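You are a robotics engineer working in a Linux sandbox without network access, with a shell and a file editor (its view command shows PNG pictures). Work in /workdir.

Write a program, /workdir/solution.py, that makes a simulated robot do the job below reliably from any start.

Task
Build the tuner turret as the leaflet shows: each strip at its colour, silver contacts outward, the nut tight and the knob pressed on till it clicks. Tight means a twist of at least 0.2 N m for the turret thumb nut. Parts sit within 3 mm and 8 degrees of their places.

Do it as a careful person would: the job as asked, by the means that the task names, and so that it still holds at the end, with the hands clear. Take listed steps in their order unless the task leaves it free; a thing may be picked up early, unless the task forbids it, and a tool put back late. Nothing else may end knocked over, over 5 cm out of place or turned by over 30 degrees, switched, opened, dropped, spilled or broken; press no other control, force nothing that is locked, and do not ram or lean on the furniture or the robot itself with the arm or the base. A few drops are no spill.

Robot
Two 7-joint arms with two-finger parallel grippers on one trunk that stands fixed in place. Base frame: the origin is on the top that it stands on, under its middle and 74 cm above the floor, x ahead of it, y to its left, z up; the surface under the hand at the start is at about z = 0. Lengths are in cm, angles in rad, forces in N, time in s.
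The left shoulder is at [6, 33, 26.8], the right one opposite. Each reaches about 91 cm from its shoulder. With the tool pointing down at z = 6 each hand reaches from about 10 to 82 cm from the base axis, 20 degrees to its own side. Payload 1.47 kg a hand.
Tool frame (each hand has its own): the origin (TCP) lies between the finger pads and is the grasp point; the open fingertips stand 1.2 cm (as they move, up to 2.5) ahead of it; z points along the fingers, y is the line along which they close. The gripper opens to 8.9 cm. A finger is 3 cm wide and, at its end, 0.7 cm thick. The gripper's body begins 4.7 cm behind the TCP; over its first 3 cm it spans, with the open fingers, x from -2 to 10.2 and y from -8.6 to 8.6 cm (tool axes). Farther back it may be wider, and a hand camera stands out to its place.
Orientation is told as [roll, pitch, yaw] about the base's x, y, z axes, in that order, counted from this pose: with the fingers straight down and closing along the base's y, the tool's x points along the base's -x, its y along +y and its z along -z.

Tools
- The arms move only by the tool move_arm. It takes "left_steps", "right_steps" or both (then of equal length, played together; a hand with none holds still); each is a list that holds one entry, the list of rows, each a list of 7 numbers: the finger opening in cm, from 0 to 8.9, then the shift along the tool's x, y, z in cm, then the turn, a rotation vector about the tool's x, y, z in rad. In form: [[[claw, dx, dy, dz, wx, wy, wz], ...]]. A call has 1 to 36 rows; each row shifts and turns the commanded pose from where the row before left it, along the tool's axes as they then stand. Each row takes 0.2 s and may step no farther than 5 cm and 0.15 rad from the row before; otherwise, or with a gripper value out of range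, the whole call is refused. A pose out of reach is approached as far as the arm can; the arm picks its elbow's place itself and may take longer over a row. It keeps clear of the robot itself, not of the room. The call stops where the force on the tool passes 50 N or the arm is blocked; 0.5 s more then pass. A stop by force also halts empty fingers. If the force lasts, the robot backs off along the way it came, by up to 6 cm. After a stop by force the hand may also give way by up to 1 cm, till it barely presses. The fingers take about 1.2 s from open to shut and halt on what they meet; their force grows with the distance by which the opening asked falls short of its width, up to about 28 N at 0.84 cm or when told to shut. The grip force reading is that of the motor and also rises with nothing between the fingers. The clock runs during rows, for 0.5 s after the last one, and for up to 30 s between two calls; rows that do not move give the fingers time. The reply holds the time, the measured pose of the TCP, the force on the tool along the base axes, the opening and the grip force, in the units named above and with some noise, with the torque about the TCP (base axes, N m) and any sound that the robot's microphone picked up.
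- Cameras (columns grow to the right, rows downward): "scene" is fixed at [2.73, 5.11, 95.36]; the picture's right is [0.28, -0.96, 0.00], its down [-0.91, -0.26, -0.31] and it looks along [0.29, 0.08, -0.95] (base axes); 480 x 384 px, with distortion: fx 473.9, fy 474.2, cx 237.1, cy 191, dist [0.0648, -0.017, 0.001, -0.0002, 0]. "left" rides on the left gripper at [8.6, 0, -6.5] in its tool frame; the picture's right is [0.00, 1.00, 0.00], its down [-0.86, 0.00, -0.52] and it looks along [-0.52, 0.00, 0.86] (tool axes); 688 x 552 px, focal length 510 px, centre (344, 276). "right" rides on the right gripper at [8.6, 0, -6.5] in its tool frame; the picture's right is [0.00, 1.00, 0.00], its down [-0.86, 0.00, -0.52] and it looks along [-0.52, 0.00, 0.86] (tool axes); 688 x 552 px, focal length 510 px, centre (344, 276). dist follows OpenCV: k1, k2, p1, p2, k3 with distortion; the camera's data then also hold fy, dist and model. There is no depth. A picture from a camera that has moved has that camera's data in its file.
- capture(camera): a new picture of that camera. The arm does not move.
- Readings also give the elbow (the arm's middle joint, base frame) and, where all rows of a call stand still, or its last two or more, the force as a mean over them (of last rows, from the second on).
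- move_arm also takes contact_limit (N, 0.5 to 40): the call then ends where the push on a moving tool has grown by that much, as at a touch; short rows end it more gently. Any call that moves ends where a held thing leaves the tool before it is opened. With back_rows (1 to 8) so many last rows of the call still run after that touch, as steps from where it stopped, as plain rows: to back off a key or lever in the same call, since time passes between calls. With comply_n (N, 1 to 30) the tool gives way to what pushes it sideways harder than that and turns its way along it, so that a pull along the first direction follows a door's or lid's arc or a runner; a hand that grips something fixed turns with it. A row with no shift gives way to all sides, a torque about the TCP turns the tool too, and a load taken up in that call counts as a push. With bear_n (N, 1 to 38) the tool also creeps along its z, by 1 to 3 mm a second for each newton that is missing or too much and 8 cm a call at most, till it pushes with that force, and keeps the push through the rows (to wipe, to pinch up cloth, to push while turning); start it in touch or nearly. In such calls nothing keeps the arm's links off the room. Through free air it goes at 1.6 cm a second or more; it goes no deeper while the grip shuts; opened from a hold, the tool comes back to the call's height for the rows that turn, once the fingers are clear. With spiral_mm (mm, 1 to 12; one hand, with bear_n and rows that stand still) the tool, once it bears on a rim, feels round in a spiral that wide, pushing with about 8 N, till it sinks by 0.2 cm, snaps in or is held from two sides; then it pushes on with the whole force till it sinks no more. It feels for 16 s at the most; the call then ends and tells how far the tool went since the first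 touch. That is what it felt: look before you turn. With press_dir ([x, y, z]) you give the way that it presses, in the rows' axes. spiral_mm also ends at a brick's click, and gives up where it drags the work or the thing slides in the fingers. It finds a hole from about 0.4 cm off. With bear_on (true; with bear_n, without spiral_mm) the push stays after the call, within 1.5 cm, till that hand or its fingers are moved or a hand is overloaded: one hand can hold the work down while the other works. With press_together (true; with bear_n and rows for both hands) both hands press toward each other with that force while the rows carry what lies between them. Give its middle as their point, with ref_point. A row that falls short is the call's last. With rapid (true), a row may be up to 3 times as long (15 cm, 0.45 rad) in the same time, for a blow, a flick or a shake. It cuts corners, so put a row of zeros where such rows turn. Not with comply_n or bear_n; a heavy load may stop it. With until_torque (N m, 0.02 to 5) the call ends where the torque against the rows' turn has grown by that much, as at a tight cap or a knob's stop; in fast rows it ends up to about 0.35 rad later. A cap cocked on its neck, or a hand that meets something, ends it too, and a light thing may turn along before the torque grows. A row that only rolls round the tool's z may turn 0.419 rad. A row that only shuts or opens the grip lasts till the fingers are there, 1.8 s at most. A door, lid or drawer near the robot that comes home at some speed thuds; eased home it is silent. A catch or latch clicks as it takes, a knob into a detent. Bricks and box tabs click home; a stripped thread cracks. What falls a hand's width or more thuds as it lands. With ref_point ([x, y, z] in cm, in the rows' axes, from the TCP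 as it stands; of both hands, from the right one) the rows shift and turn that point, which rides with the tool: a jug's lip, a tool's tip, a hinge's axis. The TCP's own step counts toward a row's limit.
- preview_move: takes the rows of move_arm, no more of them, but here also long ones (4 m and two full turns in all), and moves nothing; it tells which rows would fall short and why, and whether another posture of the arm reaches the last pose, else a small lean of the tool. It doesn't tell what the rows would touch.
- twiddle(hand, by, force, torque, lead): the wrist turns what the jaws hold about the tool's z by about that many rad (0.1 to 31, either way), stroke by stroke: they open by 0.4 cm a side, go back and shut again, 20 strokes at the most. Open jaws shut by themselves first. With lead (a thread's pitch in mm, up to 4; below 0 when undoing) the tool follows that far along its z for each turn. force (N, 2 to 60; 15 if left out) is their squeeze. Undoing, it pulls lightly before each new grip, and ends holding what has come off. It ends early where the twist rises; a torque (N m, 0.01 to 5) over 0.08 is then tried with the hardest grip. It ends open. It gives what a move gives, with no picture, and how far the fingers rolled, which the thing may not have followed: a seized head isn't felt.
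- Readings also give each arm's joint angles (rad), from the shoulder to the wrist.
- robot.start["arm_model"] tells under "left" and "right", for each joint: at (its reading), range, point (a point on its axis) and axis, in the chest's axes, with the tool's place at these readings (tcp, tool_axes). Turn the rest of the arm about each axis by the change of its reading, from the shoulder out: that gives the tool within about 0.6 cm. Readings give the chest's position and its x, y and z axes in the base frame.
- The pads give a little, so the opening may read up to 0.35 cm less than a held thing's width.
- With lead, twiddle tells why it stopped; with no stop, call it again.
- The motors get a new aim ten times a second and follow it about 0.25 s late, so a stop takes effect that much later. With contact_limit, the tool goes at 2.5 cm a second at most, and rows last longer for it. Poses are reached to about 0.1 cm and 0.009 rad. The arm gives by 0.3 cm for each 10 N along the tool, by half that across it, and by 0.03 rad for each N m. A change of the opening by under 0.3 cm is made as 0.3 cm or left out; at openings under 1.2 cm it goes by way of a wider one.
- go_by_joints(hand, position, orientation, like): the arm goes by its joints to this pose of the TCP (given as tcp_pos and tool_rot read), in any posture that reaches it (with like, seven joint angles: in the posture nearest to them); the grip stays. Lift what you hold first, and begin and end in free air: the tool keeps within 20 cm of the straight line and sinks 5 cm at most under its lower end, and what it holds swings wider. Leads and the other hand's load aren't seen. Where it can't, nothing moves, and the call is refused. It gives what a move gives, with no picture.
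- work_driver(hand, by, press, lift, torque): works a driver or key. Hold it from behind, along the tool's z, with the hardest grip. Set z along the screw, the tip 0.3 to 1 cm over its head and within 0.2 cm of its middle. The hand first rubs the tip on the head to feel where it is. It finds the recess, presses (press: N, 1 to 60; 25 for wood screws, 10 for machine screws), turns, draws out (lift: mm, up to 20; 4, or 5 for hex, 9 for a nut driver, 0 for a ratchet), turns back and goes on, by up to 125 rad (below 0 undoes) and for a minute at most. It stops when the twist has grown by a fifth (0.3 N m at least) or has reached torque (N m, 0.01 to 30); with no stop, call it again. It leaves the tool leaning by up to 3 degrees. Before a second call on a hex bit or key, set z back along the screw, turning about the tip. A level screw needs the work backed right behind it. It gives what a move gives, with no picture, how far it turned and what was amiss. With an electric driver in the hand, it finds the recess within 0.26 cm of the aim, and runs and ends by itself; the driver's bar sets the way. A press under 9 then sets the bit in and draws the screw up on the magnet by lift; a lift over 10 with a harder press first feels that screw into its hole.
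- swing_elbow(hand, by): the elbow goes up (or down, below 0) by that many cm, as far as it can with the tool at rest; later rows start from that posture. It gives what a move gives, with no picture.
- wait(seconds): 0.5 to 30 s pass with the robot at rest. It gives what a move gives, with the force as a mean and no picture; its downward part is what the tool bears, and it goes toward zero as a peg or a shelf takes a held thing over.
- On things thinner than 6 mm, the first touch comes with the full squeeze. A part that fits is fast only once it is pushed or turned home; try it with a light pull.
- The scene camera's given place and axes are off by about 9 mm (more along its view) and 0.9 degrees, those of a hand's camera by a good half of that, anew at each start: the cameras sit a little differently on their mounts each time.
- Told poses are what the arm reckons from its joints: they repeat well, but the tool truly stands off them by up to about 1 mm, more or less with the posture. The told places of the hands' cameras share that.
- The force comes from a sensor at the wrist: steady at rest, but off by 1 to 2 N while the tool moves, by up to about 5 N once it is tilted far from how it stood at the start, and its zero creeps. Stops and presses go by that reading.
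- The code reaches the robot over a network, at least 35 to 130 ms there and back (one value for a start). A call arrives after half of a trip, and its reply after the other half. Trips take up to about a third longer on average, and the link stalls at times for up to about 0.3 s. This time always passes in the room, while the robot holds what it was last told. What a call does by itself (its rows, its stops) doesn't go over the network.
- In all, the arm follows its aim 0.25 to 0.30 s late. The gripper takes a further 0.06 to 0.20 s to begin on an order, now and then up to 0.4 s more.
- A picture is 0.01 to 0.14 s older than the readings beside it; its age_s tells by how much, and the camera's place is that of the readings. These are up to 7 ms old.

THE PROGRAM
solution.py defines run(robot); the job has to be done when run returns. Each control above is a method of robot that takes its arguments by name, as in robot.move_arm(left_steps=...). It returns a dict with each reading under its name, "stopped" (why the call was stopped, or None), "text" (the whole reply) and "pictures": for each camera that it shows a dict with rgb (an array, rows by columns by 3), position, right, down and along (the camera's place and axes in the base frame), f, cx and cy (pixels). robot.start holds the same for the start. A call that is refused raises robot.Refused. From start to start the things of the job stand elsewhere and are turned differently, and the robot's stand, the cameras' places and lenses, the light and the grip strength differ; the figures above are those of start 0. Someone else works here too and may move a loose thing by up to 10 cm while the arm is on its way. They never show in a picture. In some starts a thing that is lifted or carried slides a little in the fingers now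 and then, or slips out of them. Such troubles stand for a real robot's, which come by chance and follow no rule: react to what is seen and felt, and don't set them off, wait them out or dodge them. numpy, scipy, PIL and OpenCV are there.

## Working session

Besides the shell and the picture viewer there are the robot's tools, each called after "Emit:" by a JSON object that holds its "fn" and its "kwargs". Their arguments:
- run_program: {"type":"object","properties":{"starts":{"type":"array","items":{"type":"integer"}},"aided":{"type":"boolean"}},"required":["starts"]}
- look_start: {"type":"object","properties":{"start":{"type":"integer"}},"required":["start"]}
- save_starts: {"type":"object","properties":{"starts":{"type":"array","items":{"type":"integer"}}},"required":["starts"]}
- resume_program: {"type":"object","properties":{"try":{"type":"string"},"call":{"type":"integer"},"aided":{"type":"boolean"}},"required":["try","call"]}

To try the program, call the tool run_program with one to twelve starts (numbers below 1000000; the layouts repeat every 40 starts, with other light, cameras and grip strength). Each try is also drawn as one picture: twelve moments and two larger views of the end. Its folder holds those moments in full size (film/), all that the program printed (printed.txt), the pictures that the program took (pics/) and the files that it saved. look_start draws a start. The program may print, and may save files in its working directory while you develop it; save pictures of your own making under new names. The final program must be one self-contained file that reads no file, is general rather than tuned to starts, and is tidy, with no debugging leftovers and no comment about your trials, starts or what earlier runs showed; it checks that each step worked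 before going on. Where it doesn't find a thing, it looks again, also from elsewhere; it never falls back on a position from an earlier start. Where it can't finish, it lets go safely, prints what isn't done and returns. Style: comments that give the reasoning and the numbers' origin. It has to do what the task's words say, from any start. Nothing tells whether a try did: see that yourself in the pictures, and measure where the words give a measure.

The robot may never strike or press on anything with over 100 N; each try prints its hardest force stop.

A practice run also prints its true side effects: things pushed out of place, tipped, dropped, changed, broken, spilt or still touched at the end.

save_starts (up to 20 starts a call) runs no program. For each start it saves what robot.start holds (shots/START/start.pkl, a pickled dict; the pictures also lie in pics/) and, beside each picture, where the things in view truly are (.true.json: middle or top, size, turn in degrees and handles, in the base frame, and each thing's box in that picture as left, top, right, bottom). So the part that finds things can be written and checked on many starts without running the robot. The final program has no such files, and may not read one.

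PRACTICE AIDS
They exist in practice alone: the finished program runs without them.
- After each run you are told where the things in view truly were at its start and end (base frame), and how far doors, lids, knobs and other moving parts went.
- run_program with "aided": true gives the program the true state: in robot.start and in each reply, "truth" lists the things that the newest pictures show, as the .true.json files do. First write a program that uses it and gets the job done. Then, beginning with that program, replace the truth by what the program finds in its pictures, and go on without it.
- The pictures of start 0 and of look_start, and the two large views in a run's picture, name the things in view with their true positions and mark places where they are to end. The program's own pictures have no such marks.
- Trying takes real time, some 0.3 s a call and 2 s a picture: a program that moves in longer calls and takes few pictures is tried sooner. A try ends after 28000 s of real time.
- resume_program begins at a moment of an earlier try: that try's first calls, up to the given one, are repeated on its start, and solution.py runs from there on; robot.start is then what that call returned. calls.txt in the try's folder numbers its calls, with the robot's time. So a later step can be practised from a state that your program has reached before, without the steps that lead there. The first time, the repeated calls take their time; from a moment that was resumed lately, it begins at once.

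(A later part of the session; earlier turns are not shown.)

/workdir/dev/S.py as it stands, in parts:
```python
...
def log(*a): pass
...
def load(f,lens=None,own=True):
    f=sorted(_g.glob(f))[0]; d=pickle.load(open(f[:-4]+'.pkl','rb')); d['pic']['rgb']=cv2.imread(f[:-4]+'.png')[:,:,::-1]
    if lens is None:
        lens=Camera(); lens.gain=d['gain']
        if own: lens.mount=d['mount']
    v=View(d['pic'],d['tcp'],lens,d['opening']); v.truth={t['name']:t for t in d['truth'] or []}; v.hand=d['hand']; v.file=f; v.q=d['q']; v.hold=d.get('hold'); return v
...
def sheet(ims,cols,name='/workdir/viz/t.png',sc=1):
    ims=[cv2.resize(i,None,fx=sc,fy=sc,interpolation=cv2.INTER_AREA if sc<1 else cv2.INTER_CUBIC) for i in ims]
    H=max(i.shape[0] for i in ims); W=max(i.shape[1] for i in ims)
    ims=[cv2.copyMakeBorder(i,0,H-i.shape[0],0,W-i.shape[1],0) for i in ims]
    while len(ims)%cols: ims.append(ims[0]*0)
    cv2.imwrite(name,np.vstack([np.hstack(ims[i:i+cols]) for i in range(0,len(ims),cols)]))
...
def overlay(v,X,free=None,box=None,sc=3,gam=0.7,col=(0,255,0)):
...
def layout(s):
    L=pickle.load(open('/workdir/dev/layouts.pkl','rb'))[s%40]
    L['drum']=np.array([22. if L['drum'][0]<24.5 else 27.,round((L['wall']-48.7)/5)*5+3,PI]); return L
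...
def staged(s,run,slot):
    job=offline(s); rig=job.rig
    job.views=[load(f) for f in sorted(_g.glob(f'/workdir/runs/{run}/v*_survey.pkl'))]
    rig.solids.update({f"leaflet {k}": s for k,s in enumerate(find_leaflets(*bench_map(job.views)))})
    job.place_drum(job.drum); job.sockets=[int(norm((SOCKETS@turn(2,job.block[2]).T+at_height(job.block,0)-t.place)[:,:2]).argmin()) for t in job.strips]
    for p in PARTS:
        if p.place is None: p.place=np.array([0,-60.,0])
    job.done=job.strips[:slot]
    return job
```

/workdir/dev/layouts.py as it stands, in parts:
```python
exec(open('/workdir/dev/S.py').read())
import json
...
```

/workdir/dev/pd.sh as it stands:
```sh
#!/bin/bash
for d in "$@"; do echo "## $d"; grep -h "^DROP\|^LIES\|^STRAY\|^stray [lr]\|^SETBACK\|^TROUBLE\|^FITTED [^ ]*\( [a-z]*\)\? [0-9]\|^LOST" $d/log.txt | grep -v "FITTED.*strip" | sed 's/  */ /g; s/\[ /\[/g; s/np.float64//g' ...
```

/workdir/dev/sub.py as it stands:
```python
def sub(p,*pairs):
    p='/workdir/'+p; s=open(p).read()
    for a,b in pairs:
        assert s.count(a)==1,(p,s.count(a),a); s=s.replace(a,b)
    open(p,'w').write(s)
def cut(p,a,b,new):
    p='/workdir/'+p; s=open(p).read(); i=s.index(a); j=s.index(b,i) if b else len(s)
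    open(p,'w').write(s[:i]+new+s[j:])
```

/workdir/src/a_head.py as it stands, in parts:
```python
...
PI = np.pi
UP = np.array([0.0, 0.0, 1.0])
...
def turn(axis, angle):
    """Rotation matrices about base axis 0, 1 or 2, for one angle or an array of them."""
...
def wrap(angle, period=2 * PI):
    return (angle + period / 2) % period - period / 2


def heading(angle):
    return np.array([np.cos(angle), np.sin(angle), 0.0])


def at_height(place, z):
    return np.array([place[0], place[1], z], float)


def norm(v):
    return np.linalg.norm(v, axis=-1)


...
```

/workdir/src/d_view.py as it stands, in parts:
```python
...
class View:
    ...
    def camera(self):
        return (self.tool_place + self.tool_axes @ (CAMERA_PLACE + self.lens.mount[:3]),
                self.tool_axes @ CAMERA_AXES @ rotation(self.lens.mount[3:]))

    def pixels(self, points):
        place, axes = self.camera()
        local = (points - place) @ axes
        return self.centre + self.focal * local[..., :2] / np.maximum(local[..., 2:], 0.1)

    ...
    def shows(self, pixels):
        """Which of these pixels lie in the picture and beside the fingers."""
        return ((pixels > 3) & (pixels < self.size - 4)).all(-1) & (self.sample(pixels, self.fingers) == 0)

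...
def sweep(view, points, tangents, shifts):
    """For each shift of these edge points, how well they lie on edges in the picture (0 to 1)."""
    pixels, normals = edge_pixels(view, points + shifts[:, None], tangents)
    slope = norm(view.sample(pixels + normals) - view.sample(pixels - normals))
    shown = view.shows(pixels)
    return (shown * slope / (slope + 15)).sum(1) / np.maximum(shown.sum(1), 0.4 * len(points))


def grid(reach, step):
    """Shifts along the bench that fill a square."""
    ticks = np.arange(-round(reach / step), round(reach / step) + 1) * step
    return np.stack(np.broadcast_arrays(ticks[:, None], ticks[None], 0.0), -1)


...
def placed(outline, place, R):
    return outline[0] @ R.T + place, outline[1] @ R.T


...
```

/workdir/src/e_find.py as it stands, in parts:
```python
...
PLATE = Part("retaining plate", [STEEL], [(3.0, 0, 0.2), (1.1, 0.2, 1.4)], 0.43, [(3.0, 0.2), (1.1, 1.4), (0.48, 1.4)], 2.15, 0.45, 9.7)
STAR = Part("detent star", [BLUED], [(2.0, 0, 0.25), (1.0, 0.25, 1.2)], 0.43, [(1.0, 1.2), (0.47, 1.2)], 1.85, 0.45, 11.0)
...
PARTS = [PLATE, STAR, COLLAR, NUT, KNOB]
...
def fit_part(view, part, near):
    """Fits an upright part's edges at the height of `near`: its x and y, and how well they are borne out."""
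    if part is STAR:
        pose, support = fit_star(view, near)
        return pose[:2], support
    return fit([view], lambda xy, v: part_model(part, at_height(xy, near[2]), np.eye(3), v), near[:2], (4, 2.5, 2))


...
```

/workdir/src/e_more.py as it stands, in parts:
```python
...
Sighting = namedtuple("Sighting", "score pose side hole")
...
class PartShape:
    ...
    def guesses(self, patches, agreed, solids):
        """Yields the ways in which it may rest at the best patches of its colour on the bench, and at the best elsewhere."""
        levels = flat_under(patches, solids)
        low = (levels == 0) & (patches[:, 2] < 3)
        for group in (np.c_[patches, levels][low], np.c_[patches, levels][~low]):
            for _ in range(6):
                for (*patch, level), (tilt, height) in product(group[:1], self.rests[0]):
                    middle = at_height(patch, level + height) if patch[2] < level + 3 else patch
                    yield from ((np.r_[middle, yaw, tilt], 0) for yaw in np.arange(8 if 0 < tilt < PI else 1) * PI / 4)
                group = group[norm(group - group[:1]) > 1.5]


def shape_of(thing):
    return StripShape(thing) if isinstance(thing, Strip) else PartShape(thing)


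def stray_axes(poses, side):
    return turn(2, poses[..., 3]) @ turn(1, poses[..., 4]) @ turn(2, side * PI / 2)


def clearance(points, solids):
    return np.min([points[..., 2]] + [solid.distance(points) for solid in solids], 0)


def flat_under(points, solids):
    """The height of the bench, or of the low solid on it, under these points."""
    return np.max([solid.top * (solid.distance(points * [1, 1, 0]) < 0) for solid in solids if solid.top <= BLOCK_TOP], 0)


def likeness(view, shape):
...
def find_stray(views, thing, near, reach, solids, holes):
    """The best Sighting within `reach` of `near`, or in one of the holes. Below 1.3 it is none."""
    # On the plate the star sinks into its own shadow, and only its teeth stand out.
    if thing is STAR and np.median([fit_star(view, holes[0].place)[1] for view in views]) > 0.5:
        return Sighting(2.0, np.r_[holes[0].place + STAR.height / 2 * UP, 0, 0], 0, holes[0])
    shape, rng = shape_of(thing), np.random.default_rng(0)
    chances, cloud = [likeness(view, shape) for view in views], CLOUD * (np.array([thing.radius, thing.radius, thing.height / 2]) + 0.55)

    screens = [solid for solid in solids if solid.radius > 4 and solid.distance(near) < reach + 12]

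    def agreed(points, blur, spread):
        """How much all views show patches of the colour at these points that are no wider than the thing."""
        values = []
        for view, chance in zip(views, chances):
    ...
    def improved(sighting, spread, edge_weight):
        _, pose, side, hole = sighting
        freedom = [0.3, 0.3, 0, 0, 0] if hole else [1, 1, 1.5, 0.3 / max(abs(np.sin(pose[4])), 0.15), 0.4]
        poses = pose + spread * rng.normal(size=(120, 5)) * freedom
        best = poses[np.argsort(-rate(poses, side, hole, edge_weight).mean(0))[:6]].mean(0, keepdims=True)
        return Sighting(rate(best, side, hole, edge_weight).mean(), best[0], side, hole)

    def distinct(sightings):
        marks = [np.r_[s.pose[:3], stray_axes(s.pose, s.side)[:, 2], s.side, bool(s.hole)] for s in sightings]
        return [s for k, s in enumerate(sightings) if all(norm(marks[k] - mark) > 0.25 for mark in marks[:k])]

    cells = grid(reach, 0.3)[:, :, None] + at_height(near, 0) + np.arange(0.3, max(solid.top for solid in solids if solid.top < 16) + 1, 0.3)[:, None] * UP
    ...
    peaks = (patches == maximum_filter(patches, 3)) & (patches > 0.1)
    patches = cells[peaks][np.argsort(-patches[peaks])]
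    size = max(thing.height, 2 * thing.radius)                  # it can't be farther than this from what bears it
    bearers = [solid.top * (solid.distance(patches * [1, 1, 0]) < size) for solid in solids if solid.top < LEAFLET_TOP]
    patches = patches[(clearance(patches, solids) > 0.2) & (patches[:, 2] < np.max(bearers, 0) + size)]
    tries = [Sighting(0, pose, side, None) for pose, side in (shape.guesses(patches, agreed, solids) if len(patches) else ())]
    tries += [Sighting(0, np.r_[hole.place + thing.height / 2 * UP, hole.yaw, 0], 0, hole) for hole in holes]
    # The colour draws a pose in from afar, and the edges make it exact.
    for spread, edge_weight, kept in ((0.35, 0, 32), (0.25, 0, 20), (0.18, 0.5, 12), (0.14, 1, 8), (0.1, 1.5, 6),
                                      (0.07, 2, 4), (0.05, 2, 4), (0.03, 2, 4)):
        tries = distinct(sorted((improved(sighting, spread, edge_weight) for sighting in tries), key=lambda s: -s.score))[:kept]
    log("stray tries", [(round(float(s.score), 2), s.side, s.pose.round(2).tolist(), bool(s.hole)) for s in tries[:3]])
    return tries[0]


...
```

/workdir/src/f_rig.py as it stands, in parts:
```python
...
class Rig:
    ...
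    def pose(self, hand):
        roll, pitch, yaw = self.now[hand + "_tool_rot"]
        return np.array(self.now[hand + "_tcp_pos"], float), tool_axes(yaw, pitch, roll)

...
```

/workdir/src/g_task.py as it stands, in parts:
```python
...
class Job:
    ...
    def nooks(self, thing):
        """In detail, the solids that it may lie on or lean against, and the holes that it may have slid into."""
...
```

```bash
cd /workdir; for d in runs/045_start162 runs/045_start164 runs/045_start167; do echo "## $d"; grep -h "^DROP\|^BEFORE\|^AFTER\|^NORAKE\|^STRAY\|^stray [lr]\|^SETBACK\|^TROUBLE\|^FITTED\|^LOST\|^rake" $d/log.txt | sed 's/  */ /g; s/\[ /\[/g; s/np.float64//g; s/hole False //; s/the //g' | cut -c1-130 | awk '/^DROP/{n=0} {n++; if(n<=9 || /^TROUBLE|^FITTED/) print}'; done
```

```text
## runs/045_start162
DROP red strip [21.65 26.91 17.99]
SETBACK red strip slipped out of fingers [21.65 26.91 17.99]
STRAY red strip score 1.77 side 3 [21.96 26.95 4.8 4.11 0. ] err [0.06 0.15 0. ] tilt 0 0
BEFORE ([21.9, 26.8, 4.8], 0) drum [27.01 27.99 3.14]
NORAKE fingers can't get at red strip
STRAY red strip score 1.74 side 3 [21.97 27.02 4.8 4.23 0. ] err [0.07 0.22 0. ] tilt 0 0
BEFORE ([21.9, 26.8, 4.8], 0) drum [27.01 27.99 3.14]
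NORAKE fingers can't get at red strip
STRAY red strip score 1.77 side 2 [21.95 26.76 4.8 5.48 0. ] err [0.05 -0.04 0. ] tilt 0 0
FITTED red strip 488.3
DROP brown strip [25.18 22.67 18. ]
SETBACK brown strip slipped out of fingers [25.18 22.67 18. ]
STRAY brown strip score 1.68 side 3 [22.07 18.96 0.6 3.61 1.57] err [-0.03 -0.14 0. ] tilt 90 90
BEFORE ([22.1, 19.1, 0.6], 90) drum [27.01 27.99 3.14]
rake left ((0.5235987755982988), 0.2) [-0. -4. 0.]
AFTER ([22.2, 15.1, 0.6], 90)
STRAY brown strip score 1.65 side 3 [22.25 14.97 0.6 3.6 1.57] err [0.05 -0.13 0. ] tilt 90 90
BEFORE ([22.2, 15.1, 0.6], 90) drum [27.01 27.99 3.14]
rake left ((5.235987755982989), -0.2) [-3.46 -2. 0. ]
TROUBLE brown strip can't be stood up
DROP pink strip [29.2 32.69 18.06]
SETBACK pink strip slipped out of fingers [29.2 32.69 18.06]
STRAY pink strip score 1.95 side 0 [28.33 34.73 2.88 0.95 1.3 ] err [0.03 0.03 0.08] tilt 74 76
BEFORE ([28.3, 34.7, 2.8], 76) drum [27.01 27.99 3.14]
NORAKE fingers can't get at pink strip
STRAY pink strip score 1.93 side 0 [28.32 34.72 2.89 0.95 1.27] err [0.02 0.02 0.09] tilt 73 76
stray left stand 1.2 1.3 [29.64 36.54 5.93] [0. -0.26 -2.2 ] [26.22 39.29 0.5 ] 3.07
FITTED pink strip 1915.6
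DROP retaining plate [20.68 24.5 18.03]
SETBACK retaining plate slipped out of fingers [20.68 24.5 18.03]
STRAY retaining plate score 1.33 side 0 hole True [27.21 27.84 10.4 0. 0. ] err [6.91 9.54 9. ] tilt 0 14
FITTED retaining plate 2171.6
DROP detent star [25.51 22.03 18.03]
SETBACK detent star slipped out of fingers [25.51 22.03 18.03]
STRAY detent star score 1.48 side 0 [25.26 20.36 0.6 -1.41 3.14] err [-0.04 0.16 -0.9 ] tilt 180 28
BEFORE ([25.3, 20.2, 1.5], 28) drum [27.01 27.99 3.14]
rake right ((1.0471975511965976), 0.2) [-0. -4. 0.]
AFTER ([25.3, 19.7, 1.4], 24)
STRAY detent star score 1.5 side 0 [25.19 19.79 0.6 -1.44 3.14] err [-0.11 0.09 -0.8 ] tilt 180 24
stray left lay 4.3 0.4 [24.53 18.18 2.55] [0. 1.13 -1.96] [31.4 3.6 0. ] 0.52
SETBACK stray fingers met something over detent star 
TROUBLE detent star doesn't stay in line with strips
DROP nylon collar [24.85 33.22 17.99]
SETBACK nylon collar slipped out of fingers [24.85 33.22 17.99]
STRAY nylon collar score 1.46 side 0 [32.44 27.78 1.9 0.25 3.14] err [7.34 -5.72 0. ] tilt 180 0
BEFORE ([25.1, 33.5, 1.9], 0) drum [27.01 27.99 3.14]
NORAKE fingers can't get at nylon collar
STRAY nylon collar score 1.4 side 0 [32.18 25.05 2.2 4.08 1.57] err [7.08 -8.45 0.3 ] tilt 90 0
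BEFORE ([25.1, 33.5, 1.9], 0) drum [27.01 27.99 3.14]
NORAKE fingers can't get at nylon collar
STRAY nylon collar score 1.62 side 0 [25.1 33.47 1.9 1.03 0. ] err [-0. -0.03 0. ] tilt 0 0
TROUBLE nylon collar wasn't found
DROP thumb nut [21.54 29.67 17.96]
SETBACK thumb nut slipped out of fingers [21.54 29.67 17.96]
STRAY thumb nut score 1.97 side 0 [21.49 29.73 2.05 -0.18 3.14] err [-0.01 0.03 -0.05] tilt 180 180
BEFORE ([21.5, 29.7, 2.1], 180) drum [27.01 27.99 3.14]
NORAKE fingers can't get at thumb nut
STRAY thumb nut score 2.0 side 0 [21.47 29.73 2.05 -0.19 3.14] err [-0.03 0.03 -0.05] tilt 180 180
BEFORE ([21.5, 29.7, 2.1], 180) drum [27.01 27.99 3.14]
NORAKE fingers can't get at thumb nut
STRAY thumb nut score 2.03 side 0 [21.48 29.72 2.05 -0.2 3.14] err [-0.02 0.02 -0.05] tilt 180 180
TROUBLE thumb nut can't be stood up
DROP knob [22.59 32.72 17.97]
SETBACK knob slipped out of fingers [22.59 32.72 17.97]
STRAY knob score 1.44 side 0 [22.72 33.02 2.4 0.28 0. ]
BEFORE None drum [27.01 27.99 3.14]
rake left ((1.5707963267948966), 0.7) [-4. 0. 0.]
AFTER None
STRAY knob score 1.47 side 0 [22.74 33.02 2.4 0.64 0. ]
stray left lay 2.84 0.7 [22.74 33.02 4.2 ] [0. 0. -0.93] [31.4 3.6 0. ] 0.0
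SETBACK stray fingers met something over knob 
TROUBLE knob wasn't found
## runs/045_start164
DROP yellow strip [25.82 22.61 18.03]
SETBACK yellow strip slipped out of fingers [25.82 22.61 18.03]
STRAY yellow strip score 2.2 side 3 [21.72 22.69 2. 9.38 1.57] err [-0.08 -0.01 0. ] tilt 90 90
BEFORE ([21.8, 22.7, 2.0], 90) drum [27.08 27.9 3.15]
rake left ((1.0471975511965976), 0.2) [-2. -3.46 0. ]
AFTER ([21.4, 22.4, 1.6], 90)
STRAY yellow strip score 2.07 side 0 [21.29 22.54 2. 3.14 1.57] err [-0.11 0.14 0.4 ] tilt 90 90
stray left lay 1.2 0.9 [18.8 22.55 3.69] [-0. 0.12 -0. ] [29.4 5. 0. ] 5.76
STRAY yellow strip score 2.11 side 0 [29.24 5.04 0.6 5.75 1.57] err [-0.06 0.04 0.2 ] tilt 90 86
FITTED yellow strip 566.1
DROP grey strip [25.11 32.58 18.01]
SETBACK grey strip slipped out of fingers [25.11 32.58 18.01]
STRAY grey strip score 1.68 side 1 [17.01 42.75 3.09 6.83 0.39] err [-0.79 2.85 2.49] tilt 22 90
BEFORE ([17.8, 39.9, 0.6], 90) drum [27.08 27.9 3.15]
rake left ((4.71238898038469), -0.2) [-3.46 2. 0. ]
AFTER ([17.8, 39.9, 0.6], 90)
STRAY grey strip score 1.78 side 3 [18.12 40.05 1.1 2.23 1.87] err [0.32 0.15 0.5 ] tilt 107 90
stray left lay 0.7 1.4 [18.5 40.05 2.94] [0. -0.26 -0.91] [29.4 5. 0. ] 4.85
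STRAY grey strip score 1.92 side 3 [29.95 5.27 0.6 4.83 1.57] err [0.05 -0.03 0. ] tilt 90 90
FITTED grey strip 994.2
DROP pink strip [23.37 24.01 17.98]
SETBACK pink strip slipped out of fingers [23.37 24.01 17.98]
STRAY pink strip score 2.2 side 3 [18.72 17.11 0.6 9.39 1.57] err [-0.08 -0.19 0. ] tilt 90 90
BEFORE ([18.8, 17.3, 0.6], 90) drum [27.08 27.9 3.15]
rake left ((0.5235987755982988), -0.2) [2. -3.46 0. ]
AFTER ([20.7, 13.8, 0.6], 90)
STRAY pink strip score 2.12 side 3 [20.52 13.68 0.6 3.13 1.57] err [-0.18 -0.12 0. ] tilt 90 90
stray left stand 1.2 2.1 [17.14 13.73 2.98] [0. 0.79 3.13] [36.14 49.9 0.5 ] 5.96
FITTED pink strip 1301.9
DROP retaining plate [33.19 24.98 17.93]
SETBACK retaining plate slipped out of fingers [33.19 24.98 17.93]
STRAY retaining plate score 1.57 side 0 [37.84 17.58 0.7 0.07 3.14] err [-0.16 0.18 0. ] tilt 180 180
BEFORE ([38.0, 17.4, 0.7], 180) drum [27.08 27.9 3.15]
rake left ((4.71238898038469), -0.2) [4. 0. 0.]
AFTER ([41.5, 17.3, 0.7], 180)
STRAY retaining plate score 1.58 side 0 [41.7 17.39 0.7 -0.61 3.14] err [0.2 0.09 0. ] tilt 180 180
stray right lay 6.0 1.3 [41.45 17.41 2.75] [0. -0.59 -0.09] [29.4 5. 0. ] 2.62
LOST in move_arm 2171.9 stopped in row 7 (right hand): held thing left tool; commanded pose is now measured one ['heard: thud']
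FITTED retaining plate 2382.9
DROP detent star [22.73 32.54 17.96]
SETBACK detent star slipped out of fingers [22.73 32.54 17.96]
TROUBLE detent star wasn't found
DROP nylon collar [32.22 27.36 18.03]
SETBACK nylon collar slipped out of fingers [32.22 27.36 18.03]
STRAY nylon collar score 1.44 side 0 [31.83 25.43 2.2 4.07 1.57] err [-0.57 -1.67 0.3 ] tilt 90 0
BEFORE ([32.4, 27.1, 1.9], 0) drum [27.08 27.9 3.15]
NORAKE fingers can't get at nylon collar
STRAY nylon collar score 1.46 side 0 [32.41 24.83 2.2 4.12 1.57] err [0.01 -2.27 0.3 ] tilt 90 0
BEFORE ([32.4, 27.1, 1.9], 0) drum [27.08 27.9 3.15]
rake left ((4.71238898038469), 0.95) [3.46 -2. 0. ]
AFTER ([32.4, 27.1, 1.9], 0)
TROUBLE nylon collar wasn't found
DROP thumb nut [27.75 33.42 18.02]
SETBACK thumb nut slipped out of fingers [27.75 33.42 18.02]
STRAY thumb nut score 2.0 side 0 [27.34 38.47 0.65 -0.6 0. ] err [-0.16 0.07 -0.05] tilt 0 0
FITTED thumb nut 4658.7
DROP knob [33.23 27.86 18. ]
SETBACK knob slipped out of fingers [33.23 27.86 18. ]
STRAY knob score 1.72 side 0 [34.81 27.97 1. -0.26 3.14] err [2.71 15.07 0. ] tilt 180 0
BEFORE ([32.1, 12.9, 1.0], 0) drum [27.08 27.9 3.15]
rake right ((5.759586531581287), 0.45) [4. 0. 0.]
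AFTER ([32.1, 12.9, 1.0], 0)
STRAY knob score 1.7 side 0 [35.73 28.57 0.86 0.75 1.52] err [3.63 15.67 -0.14] tilt 87 0
stray left lay 2.84 4.9 [36.9 29.66 2.82] [0. 0. -2.39] [29.4 5. 0. ] 5.24
STRAY knob score 1.87 side 0 [29.32 3.82 1. -0.26 0. ] err [-2.78 -9.08 0. ] tilt 0 0
FITTED knob 5236.9
## runs/045_start167
DROP red strip [23.84 4.08 18. ]
SETBACK red strip slipped out of fingers [23.84 4.08 18. ]
STRAY red strip score 2.18 side 0 [20.64 -4.59 0.6 7.87 1.57] err [-0.06 -0.09 0. ] tilt 90 90
BEFORE ([20.7, -4.5, 0.6], 90) drum [27.01 8.01 3.14]
rake left ((5.235987755982989), -0.2) [-2. -3.46 0. ]
AFTER ([18.6, -8.0, 0.6], 90)
STRAY red strip score 2.27 side 0 [18.57 -7.96 0.6 1.59 1.57] err [-0.03 0.04 0. ] tilt 90 90
stray right stand 1.2 1.9 [18.52 -4.57 2.98] [-0. 0.79 1.59] [23.1 22.07 0.5 ] 3.19
FITTED red strip 417.3
DROP brown strip [29.44 13.01 18.02]
SETBACK brown strip slipped out of fingers [29.44 13.01 18.02]
STRAY brown strip score 1.36 side 3 [27.28 13.42 4.74 6.17 0.83] err [-1.82 0.12 -0.06] tilt 48 0
BEFORE ([29.1, 13.3, 4.8], 0) drum [27.01 8.01 3.14]
rake right ((5.235987755982989), 0.2) [0. 4. 0.]
AFTER ([29.1, 13.4, 4.8], 1)
STRAY brown strip score 1.66 side 2 [29.41 13.38 4.8 0.49 0. ] err [0.31 -0.02 0. ] tilt 0 1
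stray right stand 1.2 0.4 [30.27 13.85 9.33] [0. -0.12 0.49] [27.6 22.29 0.5 ] 6.33
FITTED brown strip 1503.7
DROP pink strip [25.44 13.21 18.04]
SETBACK pink strip slipped out of fingers [25.44 13.21 18.04]
STRAY pink strip score 2.4 side 2 [23.94 18.18 0.41 9.27 1.5 ] err [-0.06 -0.02 0.01] tilt 86 86
BEFORE ([24.0, 18.2, 0.4], 86) drum [27.01 8.01 3.14]
rake right ((0.5235987755982988), 0.7) [3.46 -2. 0. ]
AFTER ([27.2, 16.3, 0.4], 86)
STRAY pink strip score 2.33 side 2 [27.16 16.37 0.41 9.27 1.5 ] err [-0.04 0.07 0.01] tilt 86 86
stray right lay 6.8 2.4 [27.28 17.05 2.34] [0. 0.12 -1.72] [19.6 -4.6 0. ] 14.51
STRAY pink strip score 2.3 side 2 [19.4 -4.63 0.41 8.22 1.5 ] err [-0.1 -0.03 0.01] tilt 86 86
FITTED pink strip 1928.0
DROP retaining plate [24.1 1.39 18.03]
SETBACK retaining plate slipped out of fingers [24.1 1.39 18.03]
STRAY retaining plate score 1.33 side 0 hole True [27.26 7.56 10.4 0. 0. ] err [3.46 6.16 8.3 ] tilt 0 0
FITTED retaining plate 2052.3
DROP detent star [27.21 1.76 18. ]
SETBACK detent star slipped out of fingers [27.21 1.76 18. ]
STRAY detent star score 1.75 side 0 [31.46 -2.18 0.6 -0.18 3.14] err [0.06 0.02 0. ] tilt 180 180
BEFORE ([31.4, -2.2, 0.6], 180) drum [27.01 8.01 3.14]
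rake right ((4.1887902047863905), -0.2) [2. -3.46 0. ]
AFTER ([33.5, -5.4, 0.6], 180)
STRAY detent star score 1.73 side 0 [33.48 -5.37 0.6 -0.19 3.14] err [-0.02 0.03 0. ] tilt 180 180
stray right lay 4.3 0.0 [34.25 -6.04 2.55] [0. 1.13 -0.72] [19.6 -4.6 0. ] 2.62
STRAY detent star score 2.02 side 0 [21.9 -5.6 0.6 -0.16 0. ] err [0. -0. 0.] tilt 0 0
FITTED detent star 2315.5
DROP nylon collar [21.66 8.37 17.98]
SETBACK nylon collar slipped out of fingers [21.66 8.37 17.98]
STRAY nylon collar score 1.94 side 0 [16.62 8.5 0.8 3.03 1.57] err [0.02 0. 0.1 ] tilt 90 90
BEFORE ([16.6, 8.5, 0.7], 90) drum [27.01 8.01 3.14]
rake right ((5.235987755982989), 0.2) [-2. 3.46 0. ]
AFTER ([17.2, 9.0, 0.7], 90)
STRAY nylon collar score 1.98 side 0 [17.23 9.02 0.8 3.27 1.57] err [0.03 0.02 0.1 ] tilt 90 90
stray right lay 1.6 0.9 [16.42 8.92 3.08] [0. -0.59 0.12] [19.6 -4.6 0. ] 5.76
STRAY nylon collar score 2.1 side 0 [19.57 -5.18 0.5 0.1 0. ] err [-0.03 0.02 0. ] tilt 0 0
FITTED nylon collar 2570.6
DROP thumb nut [32.52 9.99 17.95]
SETBACK thumb nut slipped out of fingers [32.52 9.99 17.95]
STRAY thumb nut score 1.89 side 0 [32.25 9.86 2.05 -0.34 0. ] err [-0.05 -0.24 -0.05] tilt 0 0
BEFORE ([32.3, 10.1, 2.1], 0) drum [27.01 8.01 3.14]
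NORAKE fingers can't get at thumb nut
STRAY thumb nut score 1.88 side 0 [32.23 9.89 2.05 -0.3 0. ] err [-0.07 -0.21 -0.05] tilt 0 0
stray left lay 2.56 0.9 [33.67 10.22 4.24] [0. -0.26 -2.92] [19.6 -4.6 0. ] 0.52
STRAY thumb nut score 2.15 side 0 [19.38 -4.73 0.65 -0.05 0. ] err [-0.12 -0.03 -0.05] tilt 0 0
FITTED thumb nut 2898.2
DROP knob [32.78 10.41 18.01]
SETBACK knob slipped out of fingers [32.78 10.41 18.01]
STRAY knob score 1.8 side 0 [32.85 10.06 2.4 -0.82 0. ] err [-0.05 -0.04 0. ] tilt 0 0
BEFORE ([32.9, 10.1, 2.4], 0) drum [27.01 8.01 3.14]
rake left ((1.5707963267948966), 0.95) [3.46 2. 0. ]
AFTER ([34.7, 10.3, 2.0], 40)
STRAY knob score 1.62 side 0 [34.39 10.32 1. -0.42 3.14] err [-0.31 0.02 -1. ] tilt 180 40
stray left lay 3.8 3.8 [34.39 10.32 4.24] [0. -0.26 -2.51] [19.6 -4.6 0. ] 5.76
LOST in move_arm 3422.7 None []
TROUBLE knob wasn't found
```

```bash
cd /workdir; cat > dev/ds.py <<'E'
"""python dev/ds.py: the first looks after each induced drop, with the truth"""
exec(open('/workdir/dev/S.py').read())
import re
def cases(pattern):
    out=[]
    for d in sorted(_g.glob('/workdir/runs/'+pattern)):
        pics=[]; cur=None; done=[]; k=0
        for l in open(d+'/log.txt'):
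            if l.startswith('DROP'): cur=re.match(r'DROP (\w+ \w+|knob)',l).group(1); cur=cur if not cur.startswith('knob') else 'knob'; k=0
            if l.startswith('FITTED'): done.append(' '.join(l.split()[1:-1])); cur=None
            if l.startswith('picture'): pics.append(d+'/'+l.split()[1]+'.pkl')
            if l.startswith('SEEK') and cur:
                m=re.match(r'SEEK (.*) (\d+) (\[.*\]) (\d)',l)
                out.append(dict(run=d.split('/')[-1],name=cur,k=k,reach=int(m.group(2)),target=np.array(eval(m.group(3))),files=pics[-int(m.group(4)):],done=list(done))); k+=1
            if l.startswith('stray tries') and cur and out: out[-1]['tries']=eval(l[12:].replace('np.float64',''))
            if l.startswith(('BEFORE','stray l','stray r')): cur=None
    return out
def truth_in(name,files):
    key=name.replace(' strip',' channel')
    for f in files:
        for t in pickle.load(open(f,'rb'))['truth'] or []:
            if t['name'].startswith(key) or (key.split()[-1] in t['name'] and 'channel' not in key): return t
E
cat > /tmp/c1.py <<'E'
exec(open('/workdir/dev/ds.py').read())
C=cases('045*'); ims=[]
for c in C:
    if c['k']==0 and 'strip' not in c['name']:
        t=truth_in(c['name'],c['files']); b=c['tries'][0]
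        n=max(x['k'] for x in C if x['run']==c['run'] and x['name']==c['name'])+1
        drum=layout(int(c['run'][-3:]))['drum']
        err=t and norm(np.array(b[2][:3])-t['centre'])
        print(c['run'][-3:],c['name'][-6:],t and (round(norm(np.array(t['centre'][:2])-drum[:2]),1),t['centre'][2],t['tilt']),'best',b[0],b[3],err and round(err,1),'seeks',n)
        if t and err>1:
            vs=[load(f) for f in c['files']]; P=np.array([t['centre']])
            v=min(vs,key=lambda v:norm((v.camera()[0]-drum)[:2]/norm((v.camera()[0]-drum)[:2])-(P[0]-drum)[:2]/norm((P[0]-drum)[:2])))
            im=overlay(v,np.vstack([P]),box=(*v.pixels(P)[0],110),sc=380); cv2.putText(im,c['run'][-3:]+c['name'][-6:],(5,20),0,0.7,(0,0,255),2); ims.append(im)
sheet(ims,4)
E
python /tmp/c1.py; grep -h "^STRAY.*hole True" runs/03[69]*/log.txt runs/04[0-4]*/log.txt | grep -v strip | cut -c1-150
```

```text
162  plate (np.float64(11.8), 1.4, 14) best 1.88 False 0.7 seeks 8
162 t star (np.float64(8.0), 1.5, 28) best 1.53 False 0.9 seeks 15
162 collar (np.float64(5.8), 1.9, 0) best 1.34 False 9.5 seeks 14
162 mb nut (np.float64(5.8), 2.1, 180) best 2.0 False 0.1 seeks 2
162 knob None best 1.64 False None seeks 15
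164  plate (np.float64(15.3), 0.7, 180) best 1.92 False 0.2 seeks 14
164 t star (np.float64(5.7), 2.4, 148) best 1.45 False 11.2 seeks 15
164 collar (np.float64(5.5), 1.9, 0) best 1.24 False 17.5 seeks 12
164 mb nut (np.float64(10.4), 0.7, 0) best 2.34 False 0.2 seeks 2
164 knob None best 1.74 False None seeks 2
165 t star (np.float64(6.6), 2.0, 180) best 1.86 False 0.0 seeks 14
165 collar (np.float64(6.3), 1.9, 0) best 1.59 False 5.4 seeks 14
165 mb nut (np.float64(19.5), 1.3, 90) best 2.17 False 0.1 seeks 2
165 knob None best 2.15 False None seeks 2
166  plate (np.float64(12.1), 0.7, 180) best 2.68 False 0.0 seeks 2
166 t star (np.float64(10.4), 0.6, 0) best 1.8 False 0.1 seeks 2
166 collar (np.float64(5.2), 1.9, 0) best 1.25 False 8.1 seeks 12
166 knob None best 1.81 False None seeks 16
167  plate (np.float64(7.3), 2.1, 0) best 1.47 False 1.5 seeks 4
167 t star (np.float64(11.1), 0.6, 180) best 1.78 False 0.0 seeks 2
167 collar (np.float64(10.4), 0.7, 90) best 1.79 False 0.1 seeks 2
167 mb nut (np.float64(5.7), 2.1, 0) best 1.92 False 0.1 seeks 4
167 knob (np.float64(6.3), 2.4, 0) best 1.2 False 1.1 seeks 6
168  plate (np.float64(11.0), 1.3, 145) best 1.55 True 14.6 seeks 4
168 t star (np.float64(6.5), 2.0, 0) best 1.29 True 11.5 seeks 4
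168 collar (np.float64(10.2), 0.5, 0) best 2.18 False 0.0 seeks 2
168 mb nut (np.float64(5.9), 2.1, 0) best 2.18 False 0.1 seeks 2
168 knob None best 2.28 False None seeks 2
STRAY retaining plate score 1.56 side 0 hole True [22.08 32.92 10.4   0.    0.  ] err [ 0.08 -0.08 -0.  ] tilt 0 0
STRAY knob score 2.26 side 0 hole True [26.93 28.02 15.95  0.    0.  ] err [-0.07  0.02  0.05] tilt 0 0
STRAY retaining plate score 1.57 side 0 hole True [22.03 32.97 10.4   0.    0.  ] err [ 0.03 -0.03 -0.  ] tilt 0 0
STRAY nylon collar score 2.01 side 0 hole True [21.98 33.02 12.7   0.    0.  ] err [-0.02  0.02 -0.1 ] tilt 0 0
STRAY thumb nut score 2.3 side 0 hole True [21.98 32.99 14.65  0.    0.  ] err [-0.02 -0.01 -0.05] tilt 0 0
STRAY nylon collar score 2.04 side 0 hole True [22.03 22.95 12.7   0.    0.  ] err [ 0.03 -0.05 -0.1 ] tilt 0 0
STRAY knob score 2.26 side 0 hole True [21.97 23.01 15.95  0.    0.  ] err [22.97 12.01 14.95] tilt 0 0
STRAY nylon collar score 2.06 side 0 hole True [22.07  8.   12.7   0.    0.  ] err [ 0.07  0.1  -0.1 ] tilt 0 0
```

View /workdir/viz/t.png

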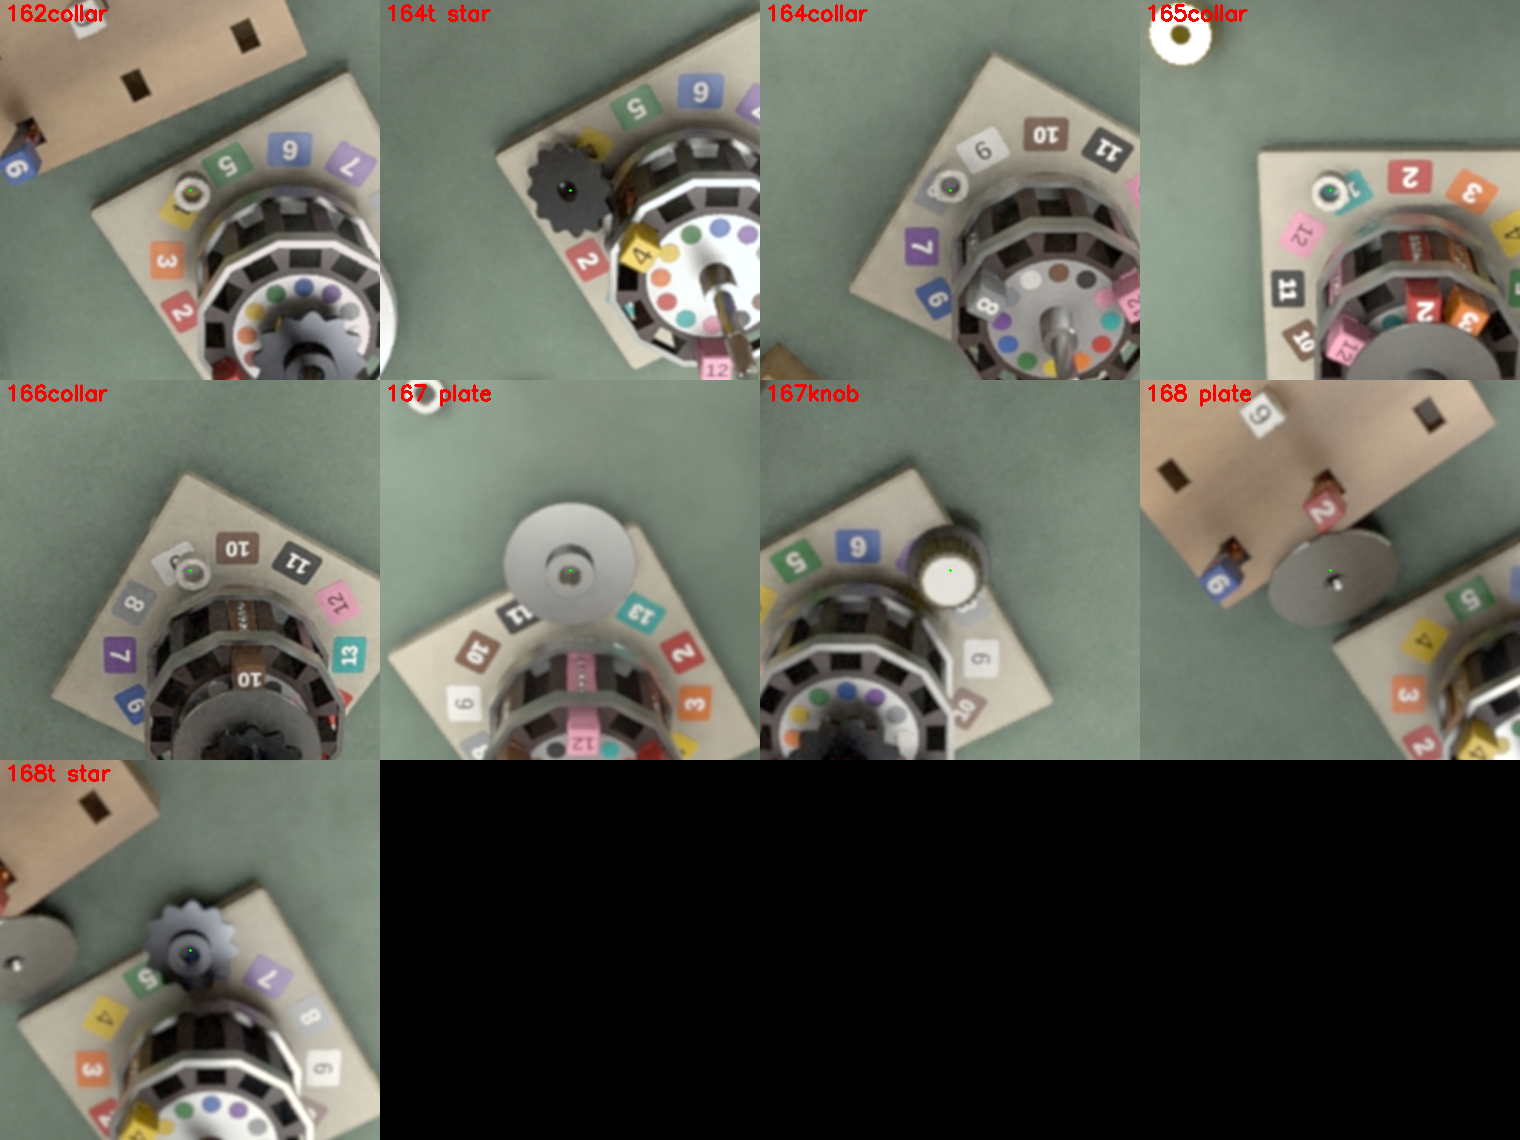

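```bash
cd /workdir; cp -r src /tmp/src_2100; cat > /tmp/c2.py <<'E'
exec(open('/workdir/dev/ds.py').read())
# plate-on-spindle test
for d in sorted(_g.glob('/workdir/runs/045*')):
    s=int(d[-3:]); drum=layout(s)['drum']
    for c in cases(d.split('/')[-1]):
        if c['name'] in('retaining plate','detent star') and c['k']<2:
            vs=[load(f) for f in c['files']]
            t=truth_in('retaining plate',c['files'])
            print(s,c['name'][-5:],c['k'],t and t['centre'][2],[round(fit_part(v,PLATE,at_height(drum,9.7))[1],2) for v in vs])
E
python /tmp/c2.py
```

```text
162 plate 0 1.4 [np.float64(0.33), np.float64(0.36), np.float64(0.35)]
162 plate 1 1.4 [np.float64(0.27), np.float64(0.24), np.float64(0.16)]
162  star 0 1.4 [np.float64(0.42), np.float64(0.32), np.float64(0.23)]
162  star 1 1.4 [np.float64(0.26), np.float64(0.27), np.float64(0.22)]
164 plate 0 0.7 [np.float64(0.32), np.float64(0.32), np.float64(0.31)]
164 plate 1 0.7 [0.0, np.float64(0.27), np.float64(0.23)]
164  star 0 0.7 [np.float64(0.29), np.float64(0.27), np.float64(0.28)]
164  star 1 0.7 [np.float64(0.22), np.float64(0.24), np.float64(0.28)]
165  star 0 10.4 [np.float64(0.69), np.float64(0.74), np.float64(0.69)]
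165  star 1 10.4 [np.float64(0.58), np.float64(0.63), np.float64(0.47)]
166 plate 0 0.7 [np.float64(0.36), np.float64(0.38), np.float64(0.37)]
166 plate 1 0.7 [np.float64(0.28), np.float64(0.28), np.float64(0.32)]
166  star 0 10.4 [np.float64(0.62), np.float64(0.71), np.float64(0.77)]
166  star 1 10.4 [np.float64(0.65), np.float64(0.6), np.float64(0.51)]
167 plate 0 2.1 [np.float64(0.18), np.float64(0.19), np.float64(0.28)]
167 plate 1 2.1 [np.float64(0.18), np.float64(0.19), np.float64(0.18)]
167  star 0 1.8 [np.float64(0.28), np.float64(0.29), np.float64(0.22)]
167  star 1 1.8 [np.float64(0.19), np.float64(0.16), np.float64(0.21)]
168 plate 0 1.3 [np.float64(0.22), np.float64(0.3), np.float64(0.21)]
168 plate 1 1.3 [np.float64(0.22), np.float64(0.18), np.float64(0.22)]
168  star 0 1.3 [np.float64(0.22), np.float64(0.31), np.float64(0.22)]
168  star 1 1.3 [np.float64(0.21), np.float64(0.18), np.float64(0.18)]
```

```bash
cd /workdir; cat > /tmp/e.py <<'E'
exec(open('/workdir/dev/sub.py').read())
cut('src/e_more.py','    # On the plate the star sinks','    shape, rng = shape_of','''    # On the spindle these two have the colour of what is under them, and only their edges tell: 0.6 of them are met, else 0.3.
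    if thing in (PLATE, STAR):
        if np.median([fit_part(view, thing, holes[0].place)[1] for view in views]) > 0.5:
            return Sighting(2.0, np.r_[holes[0].place + thing.height / 2 * UP, 0, 0], 0, holes[0])
        holes = []
''')
sub('src/e_more.py',
('''    log("stray tries", [(round(float(s.score), 2), s.side, s.pose.round(2).tolist(), bool(s.hole)) for s in tries[:3]])
    return tries[0]''','''    log("stray tries", [(round(float(s.score), 2), s.side, s.pose.round(2).tolist(), bool(s.hole)) for s in tries[:3]])
    return tries[0] if tries else Sighting(0.0, np.r_[near, 0, 0], 0, None)'''))
E
python /tmp/e.py
cat >> dev/ds.py <<'E'
def setting(c):
    s=int(c['run'][-3:]); job=staged(s,c['run'],0)
    job.done=[t for t in job.strips+PARTS if t.name in c['done']]
    thing=[t for t in job.strips+PARTS if t.name==c['name']][0]
    for p in PARTS: p.misses=[]
    return job,thing,*job.nooks(thing)
E
cat > /tmp/c3.py <<'E'
exec(open('/workdir/dev/ds.py').read())
import time
C=cases('045*')
LAST=[None]
def log(*a):
    if a[0]=='stray tries': LAST[0]=a[1]
for run,name in [('162','nylon collar'),('164','nylon collar'),('165','nylon collar'),('166','nylon collar'),('164','detent star'),('168','detent star'),('162','detent star'),('167','knob'),('167','retaining plate'),('168','retaining plate'),('162','retaining plate')]:
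    cs=[c for c in C if c['run'].endswith(run) and c['name']==name]
    t=truth_in(name,cs[0]['files']); P=np.array(t['centre']); job,thing,solids,holes=setting(cs[0])
    vs=[load(f) for c in cs for f in c['files']]
    out=P[:2]-job.drum[:2]; a0=np.arctan2(out[1],out[0])
    good=[v for v in vs if v.shows(v.pixels(P[None]+grid(2.5,2.5).reshape(-1,3))).all() and norm(v.camera()[0]-P)<45]
    ang=np.array([wrap(np.arctan2(*(v.camera()[0]-P)[1::-1])-a0) for v in good]); dist=np.array([norm(v.camera()[0]-P) for v in good])
    pick=[]
    for a in (-1.1,0,1.1):
        cst=abs(ang-a)+0.02*dist; cst[pick]=9; pick.append(cst.argmin())
    t0=time.time(); s=find_stray([good[k] for k in pick],thing,at_height(job.drum,2)+6*heading(a0+0.5),8,solids,holes)
    print(run,name,ang[pick],dist[pick].round(),'tilt',t['tilt'],[(x[0],round(norm(np.array(x[2][:3])-P),1),round(np.degrees(x[2][4]))) for x in LAST[0]],round(time.time()-t0))
E
python /tmp/c3.py 2>&1 | sed 's/np.float64//g'
```

```text
162 nylon collar [-0.67  0.08  2.28] [28. 29. 40.] tilt 0 [(1.81, (0.0), 180), (1.8, (0.0), 0), (1.57, (0.3), 90)] 7
164 nylon collar [-0.98 -0.05  1.22] [31. 30. 30.] tilt 0 [(1.51, (7.5), 90), (1.49, (7.1), 90), (1.49, (7.1), 90)] 5
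165 nylon collar [-0.64 -0.08  1.23] [39. 39. 41.] tilt 0 [(2.0, (0.1), 0), (1.72, (0.4), 90), (1.71, (0.3), 90)] 4
166 nylon collar [-1.03 -0.02  0.87] [32. 29. 32.] tilt 0 [(1.33, (8.8), 91), (1.32, (8.7), 104), (1.22, (8.8), 93)] 4
164 detent star [-1.02 -0.27  1.8 ] [41. 34. 39.] tilt 148 [(1.19, (10.8), 87), (1.17, (10.5), 96), (1.15, (10.5), 92)] 4
168 detent star [-1.19 -0.13  0.73] [40. 40. 37.] tilt 0 [(1.89, (0.1), 0), (1.73, (0.1), 180), (1.6, (1.5), 90)] 5
162 detent star [-0.93  0.21  1.06] [40. 36. 32.] tilt 28 [(1.52, (0.9), 180), (1.51, (0.9), 0), (1.33, (1.5), 90)] 5
167 knob [-1.37 -0.37  0.74] [30. 29. 33.] tilt 0 [(1.0, (10.1), 87), (0.98, (10.2), 101), (0.9, (10.3), 92)] 4
167 retaining plate [-1.61 -0.05  0.96] [35. 39. 35.] tilt 0 [(1.17, (9.4), 90), (1.16, (9.1), 90), (1.15, (10.0), 90)] 6
168 retaining plate [-1.26 -1.48  1.74] [40. 42. 36.] tilt 145 [(1.15, (0.8), 180), (0.94, (2.1), 90), (0.89, (1.8), 90)] 6
162 retaining plate [-0.99 -0.18  1.13] [35. 39. 36.] tilt 14 [(1.67, (0.7), 180), (1.5, (0.7), 0), (1.18, (15.7), 90)] 6
```

```bash
cd /workdir; cat > /tmp/e.py <<'E'
exec(open('/workdir/dev/sub.py').read())
sub('src/e_more.py',
('''                group = group[norm(group - group[:1]) > 1.5]
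''','''                group = group[norm(group - group[:1]) > 1.5]

    def outlined(self, views, area, solids):
        """Yields the poses in which its rims fit best on the low solids in an area, where its colour may hardly stand out."""
        levels = flat_under(area, solids)
        for tilt, height in self.rests[0][::2]:
            middles = (area + (levels + height)[:, None] * UP)[levels > 0]
            middles = middles[clearance(middles, solids) > height - 0.1]
            scores = sum(sweep(view, *placed(self.rims, 0, turn(1, tilt)), middles) for view in views) if len(middles) else ()
            for _ in range(4 if len(scores) else 0):
                middle = middles[scores.argmax()]
                scores[norm(middles - middle) < 1] = 0
                yield np.r_[middle, 0, tilt]

    def leaning(self, middle, solids):
        """The poses in which it may lean on something next to this place."""
        ground = at_height(middle, flat_under(middle, solids) + 0.5)
        yaws = [yaw for yaw in np.arange(8) * PI / 4 if clearance(ground - self.body[0, 0] * heading(yaw), solids) < 0.3]
        return [np.r_[at_height(middle, max(middle[2], ground[2] + 0.9)), yaw + flip, abs(flip - 0.45)] for yaw in yaws for flip in (0, PI)]
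'''),
('''    def distinct(sightings):
        marks = [np.r_[s.pose[:3], stray_axes(s.pose, s.side)[:, 2], s.side, bool(s.hole)] for s in sightings]
        return [s for k, s in enumerate(sightings) if all(norm(marks[k] - mark) > 0.25 for mark in marks[:k])]
''','''    def refined(sightings, *stages):
        for spread, edge_weight, kept in stages:
            sightings = sorted((improved(sighting, spread, edge_weight) for sighting in sightings), key=lambda s: -s.score)
            marks = [np.r_[s.pose[:3], stray_axes(s.pose, s.side)[:, 2], s.side, bool(s.hole)] for s in sightings]
            sightings = [s for k, s in enumerate(sightings) if all(norm(marks[k] - mark) > 0.25 for mark in marks[:k])][:kept]
        return sightings
'''))
cut('src/e_more.py','    for spread, edge_weight, kept in ((0.35, 0, 32)','    log("stray tries"','''    tries = refined(tries, (0.35, 0, 32), (0.25, 0, 20), (0.18, 0.5, 12), (0.14, 1, 8), (0.1, 1.5, 6))
    if isinstance(thing, Part):
        area = grid(reach, 0.15).reshape(-1, 3) + at_height(near, 0)
        tries = refined(tries + [Sighting(0, pose, 0, None) for pose in shape.outlined(views, area, solids)], (0.07, 2, 8))
        leaning = [Sighting(0, pose, 0, None) for sighting in tries[:4] for pose in shape.leaning(sighting.pose[:3], solids)]
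        tries += refined(leaning, (0.25, 0.5, 12), (0.18, 1, 8), (0.14, 1.5, 6), (0.1, 2, 4), (0.1, 2, 4))
    tries = refined(tries, (0.07, 2, 4), (0.05, 2, 4), (0.03, 2, 4))
''')
E
python /tmp/e.py; python /tmp/c3.py 2>&1 | sed 's/np.float64//g'
```

```text
162 nylon collar [-0.67  0.08  2.28] [28. 29. 40.] tilt 0 [(1.81, (0.0), 180), (1.8, (0.0), 0), (1.58, (0.3), 90)] 7
164 nylon collar [-0.98 -0.05  1.22] [31. 30. 30.] tilt 0 [(1.54, (0.3), 19), (1.52, (7.1), 0), (1.51, (7.1), 180)] 6
165 nylon collar [-0.64 -0.08  1.23] [39. 39. 41.] tilt 0 [(1.99, (0.1), 0), (1.97, (0.1), 180), (1.78, (5.4), 180)] 7
166 nylon collar [-1.03 -0.02  0.87] [32. 29. 32.] tilt 0 [(1.72, (0.0), 0), (1.68, (0.1), 180), (1.51, (0.8), 153)] 7
164 detent star [-1.02 -0.27  1.8 ] [41. 34. 39.] tilt 148 [(1.19, (10.8), 87), (1.17, (10.6), 96), (1.17, (10.5), 42)] 7
168 detent star [-1.19 -0.13  0.73] [40. 40. 37.] tilt 0 [(1.89, (0.1), 0), (1.73, (0.1), 180), (1.6, (1.5), 90)] 9
162 detent star [-0.93  0.21  1.06] [40. 36. 32.] tilt 28 [(1.66, (0.1), 28), (1.62, (0.8), 156), (1.58, (0.7), 156)] 11
167 knob [-1.37 -0.37  0.74] [30. 29. 33.] tilt 0 [(1.8, (0.0), 0), (1.33, (0.8), 152), (1.3, (0.8), 180)] 8
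167 retaining plate [-1.61 -0.05  0.96] [35. 39. 35.] tilt 0 [(1.58, (0.1), 0), (1.28, (0.1), 163), (1.18, (11.3), 0)] 8
168 retaining plate [-1.26 -1.48  1.74] [40. 42. 36.] tilt 145 [(1.37, (0.1), 146), (1.24, (0.2), 158), (1.15, (0.8), 180)] 8
162 retaining plate [-0.99 -0.18  1.13] [35. 39. 36.] tilt 14 [(1.87, (0.1), 14), (1.86, (1.1), 167), (1.67, (0.7), 180)] 8
```

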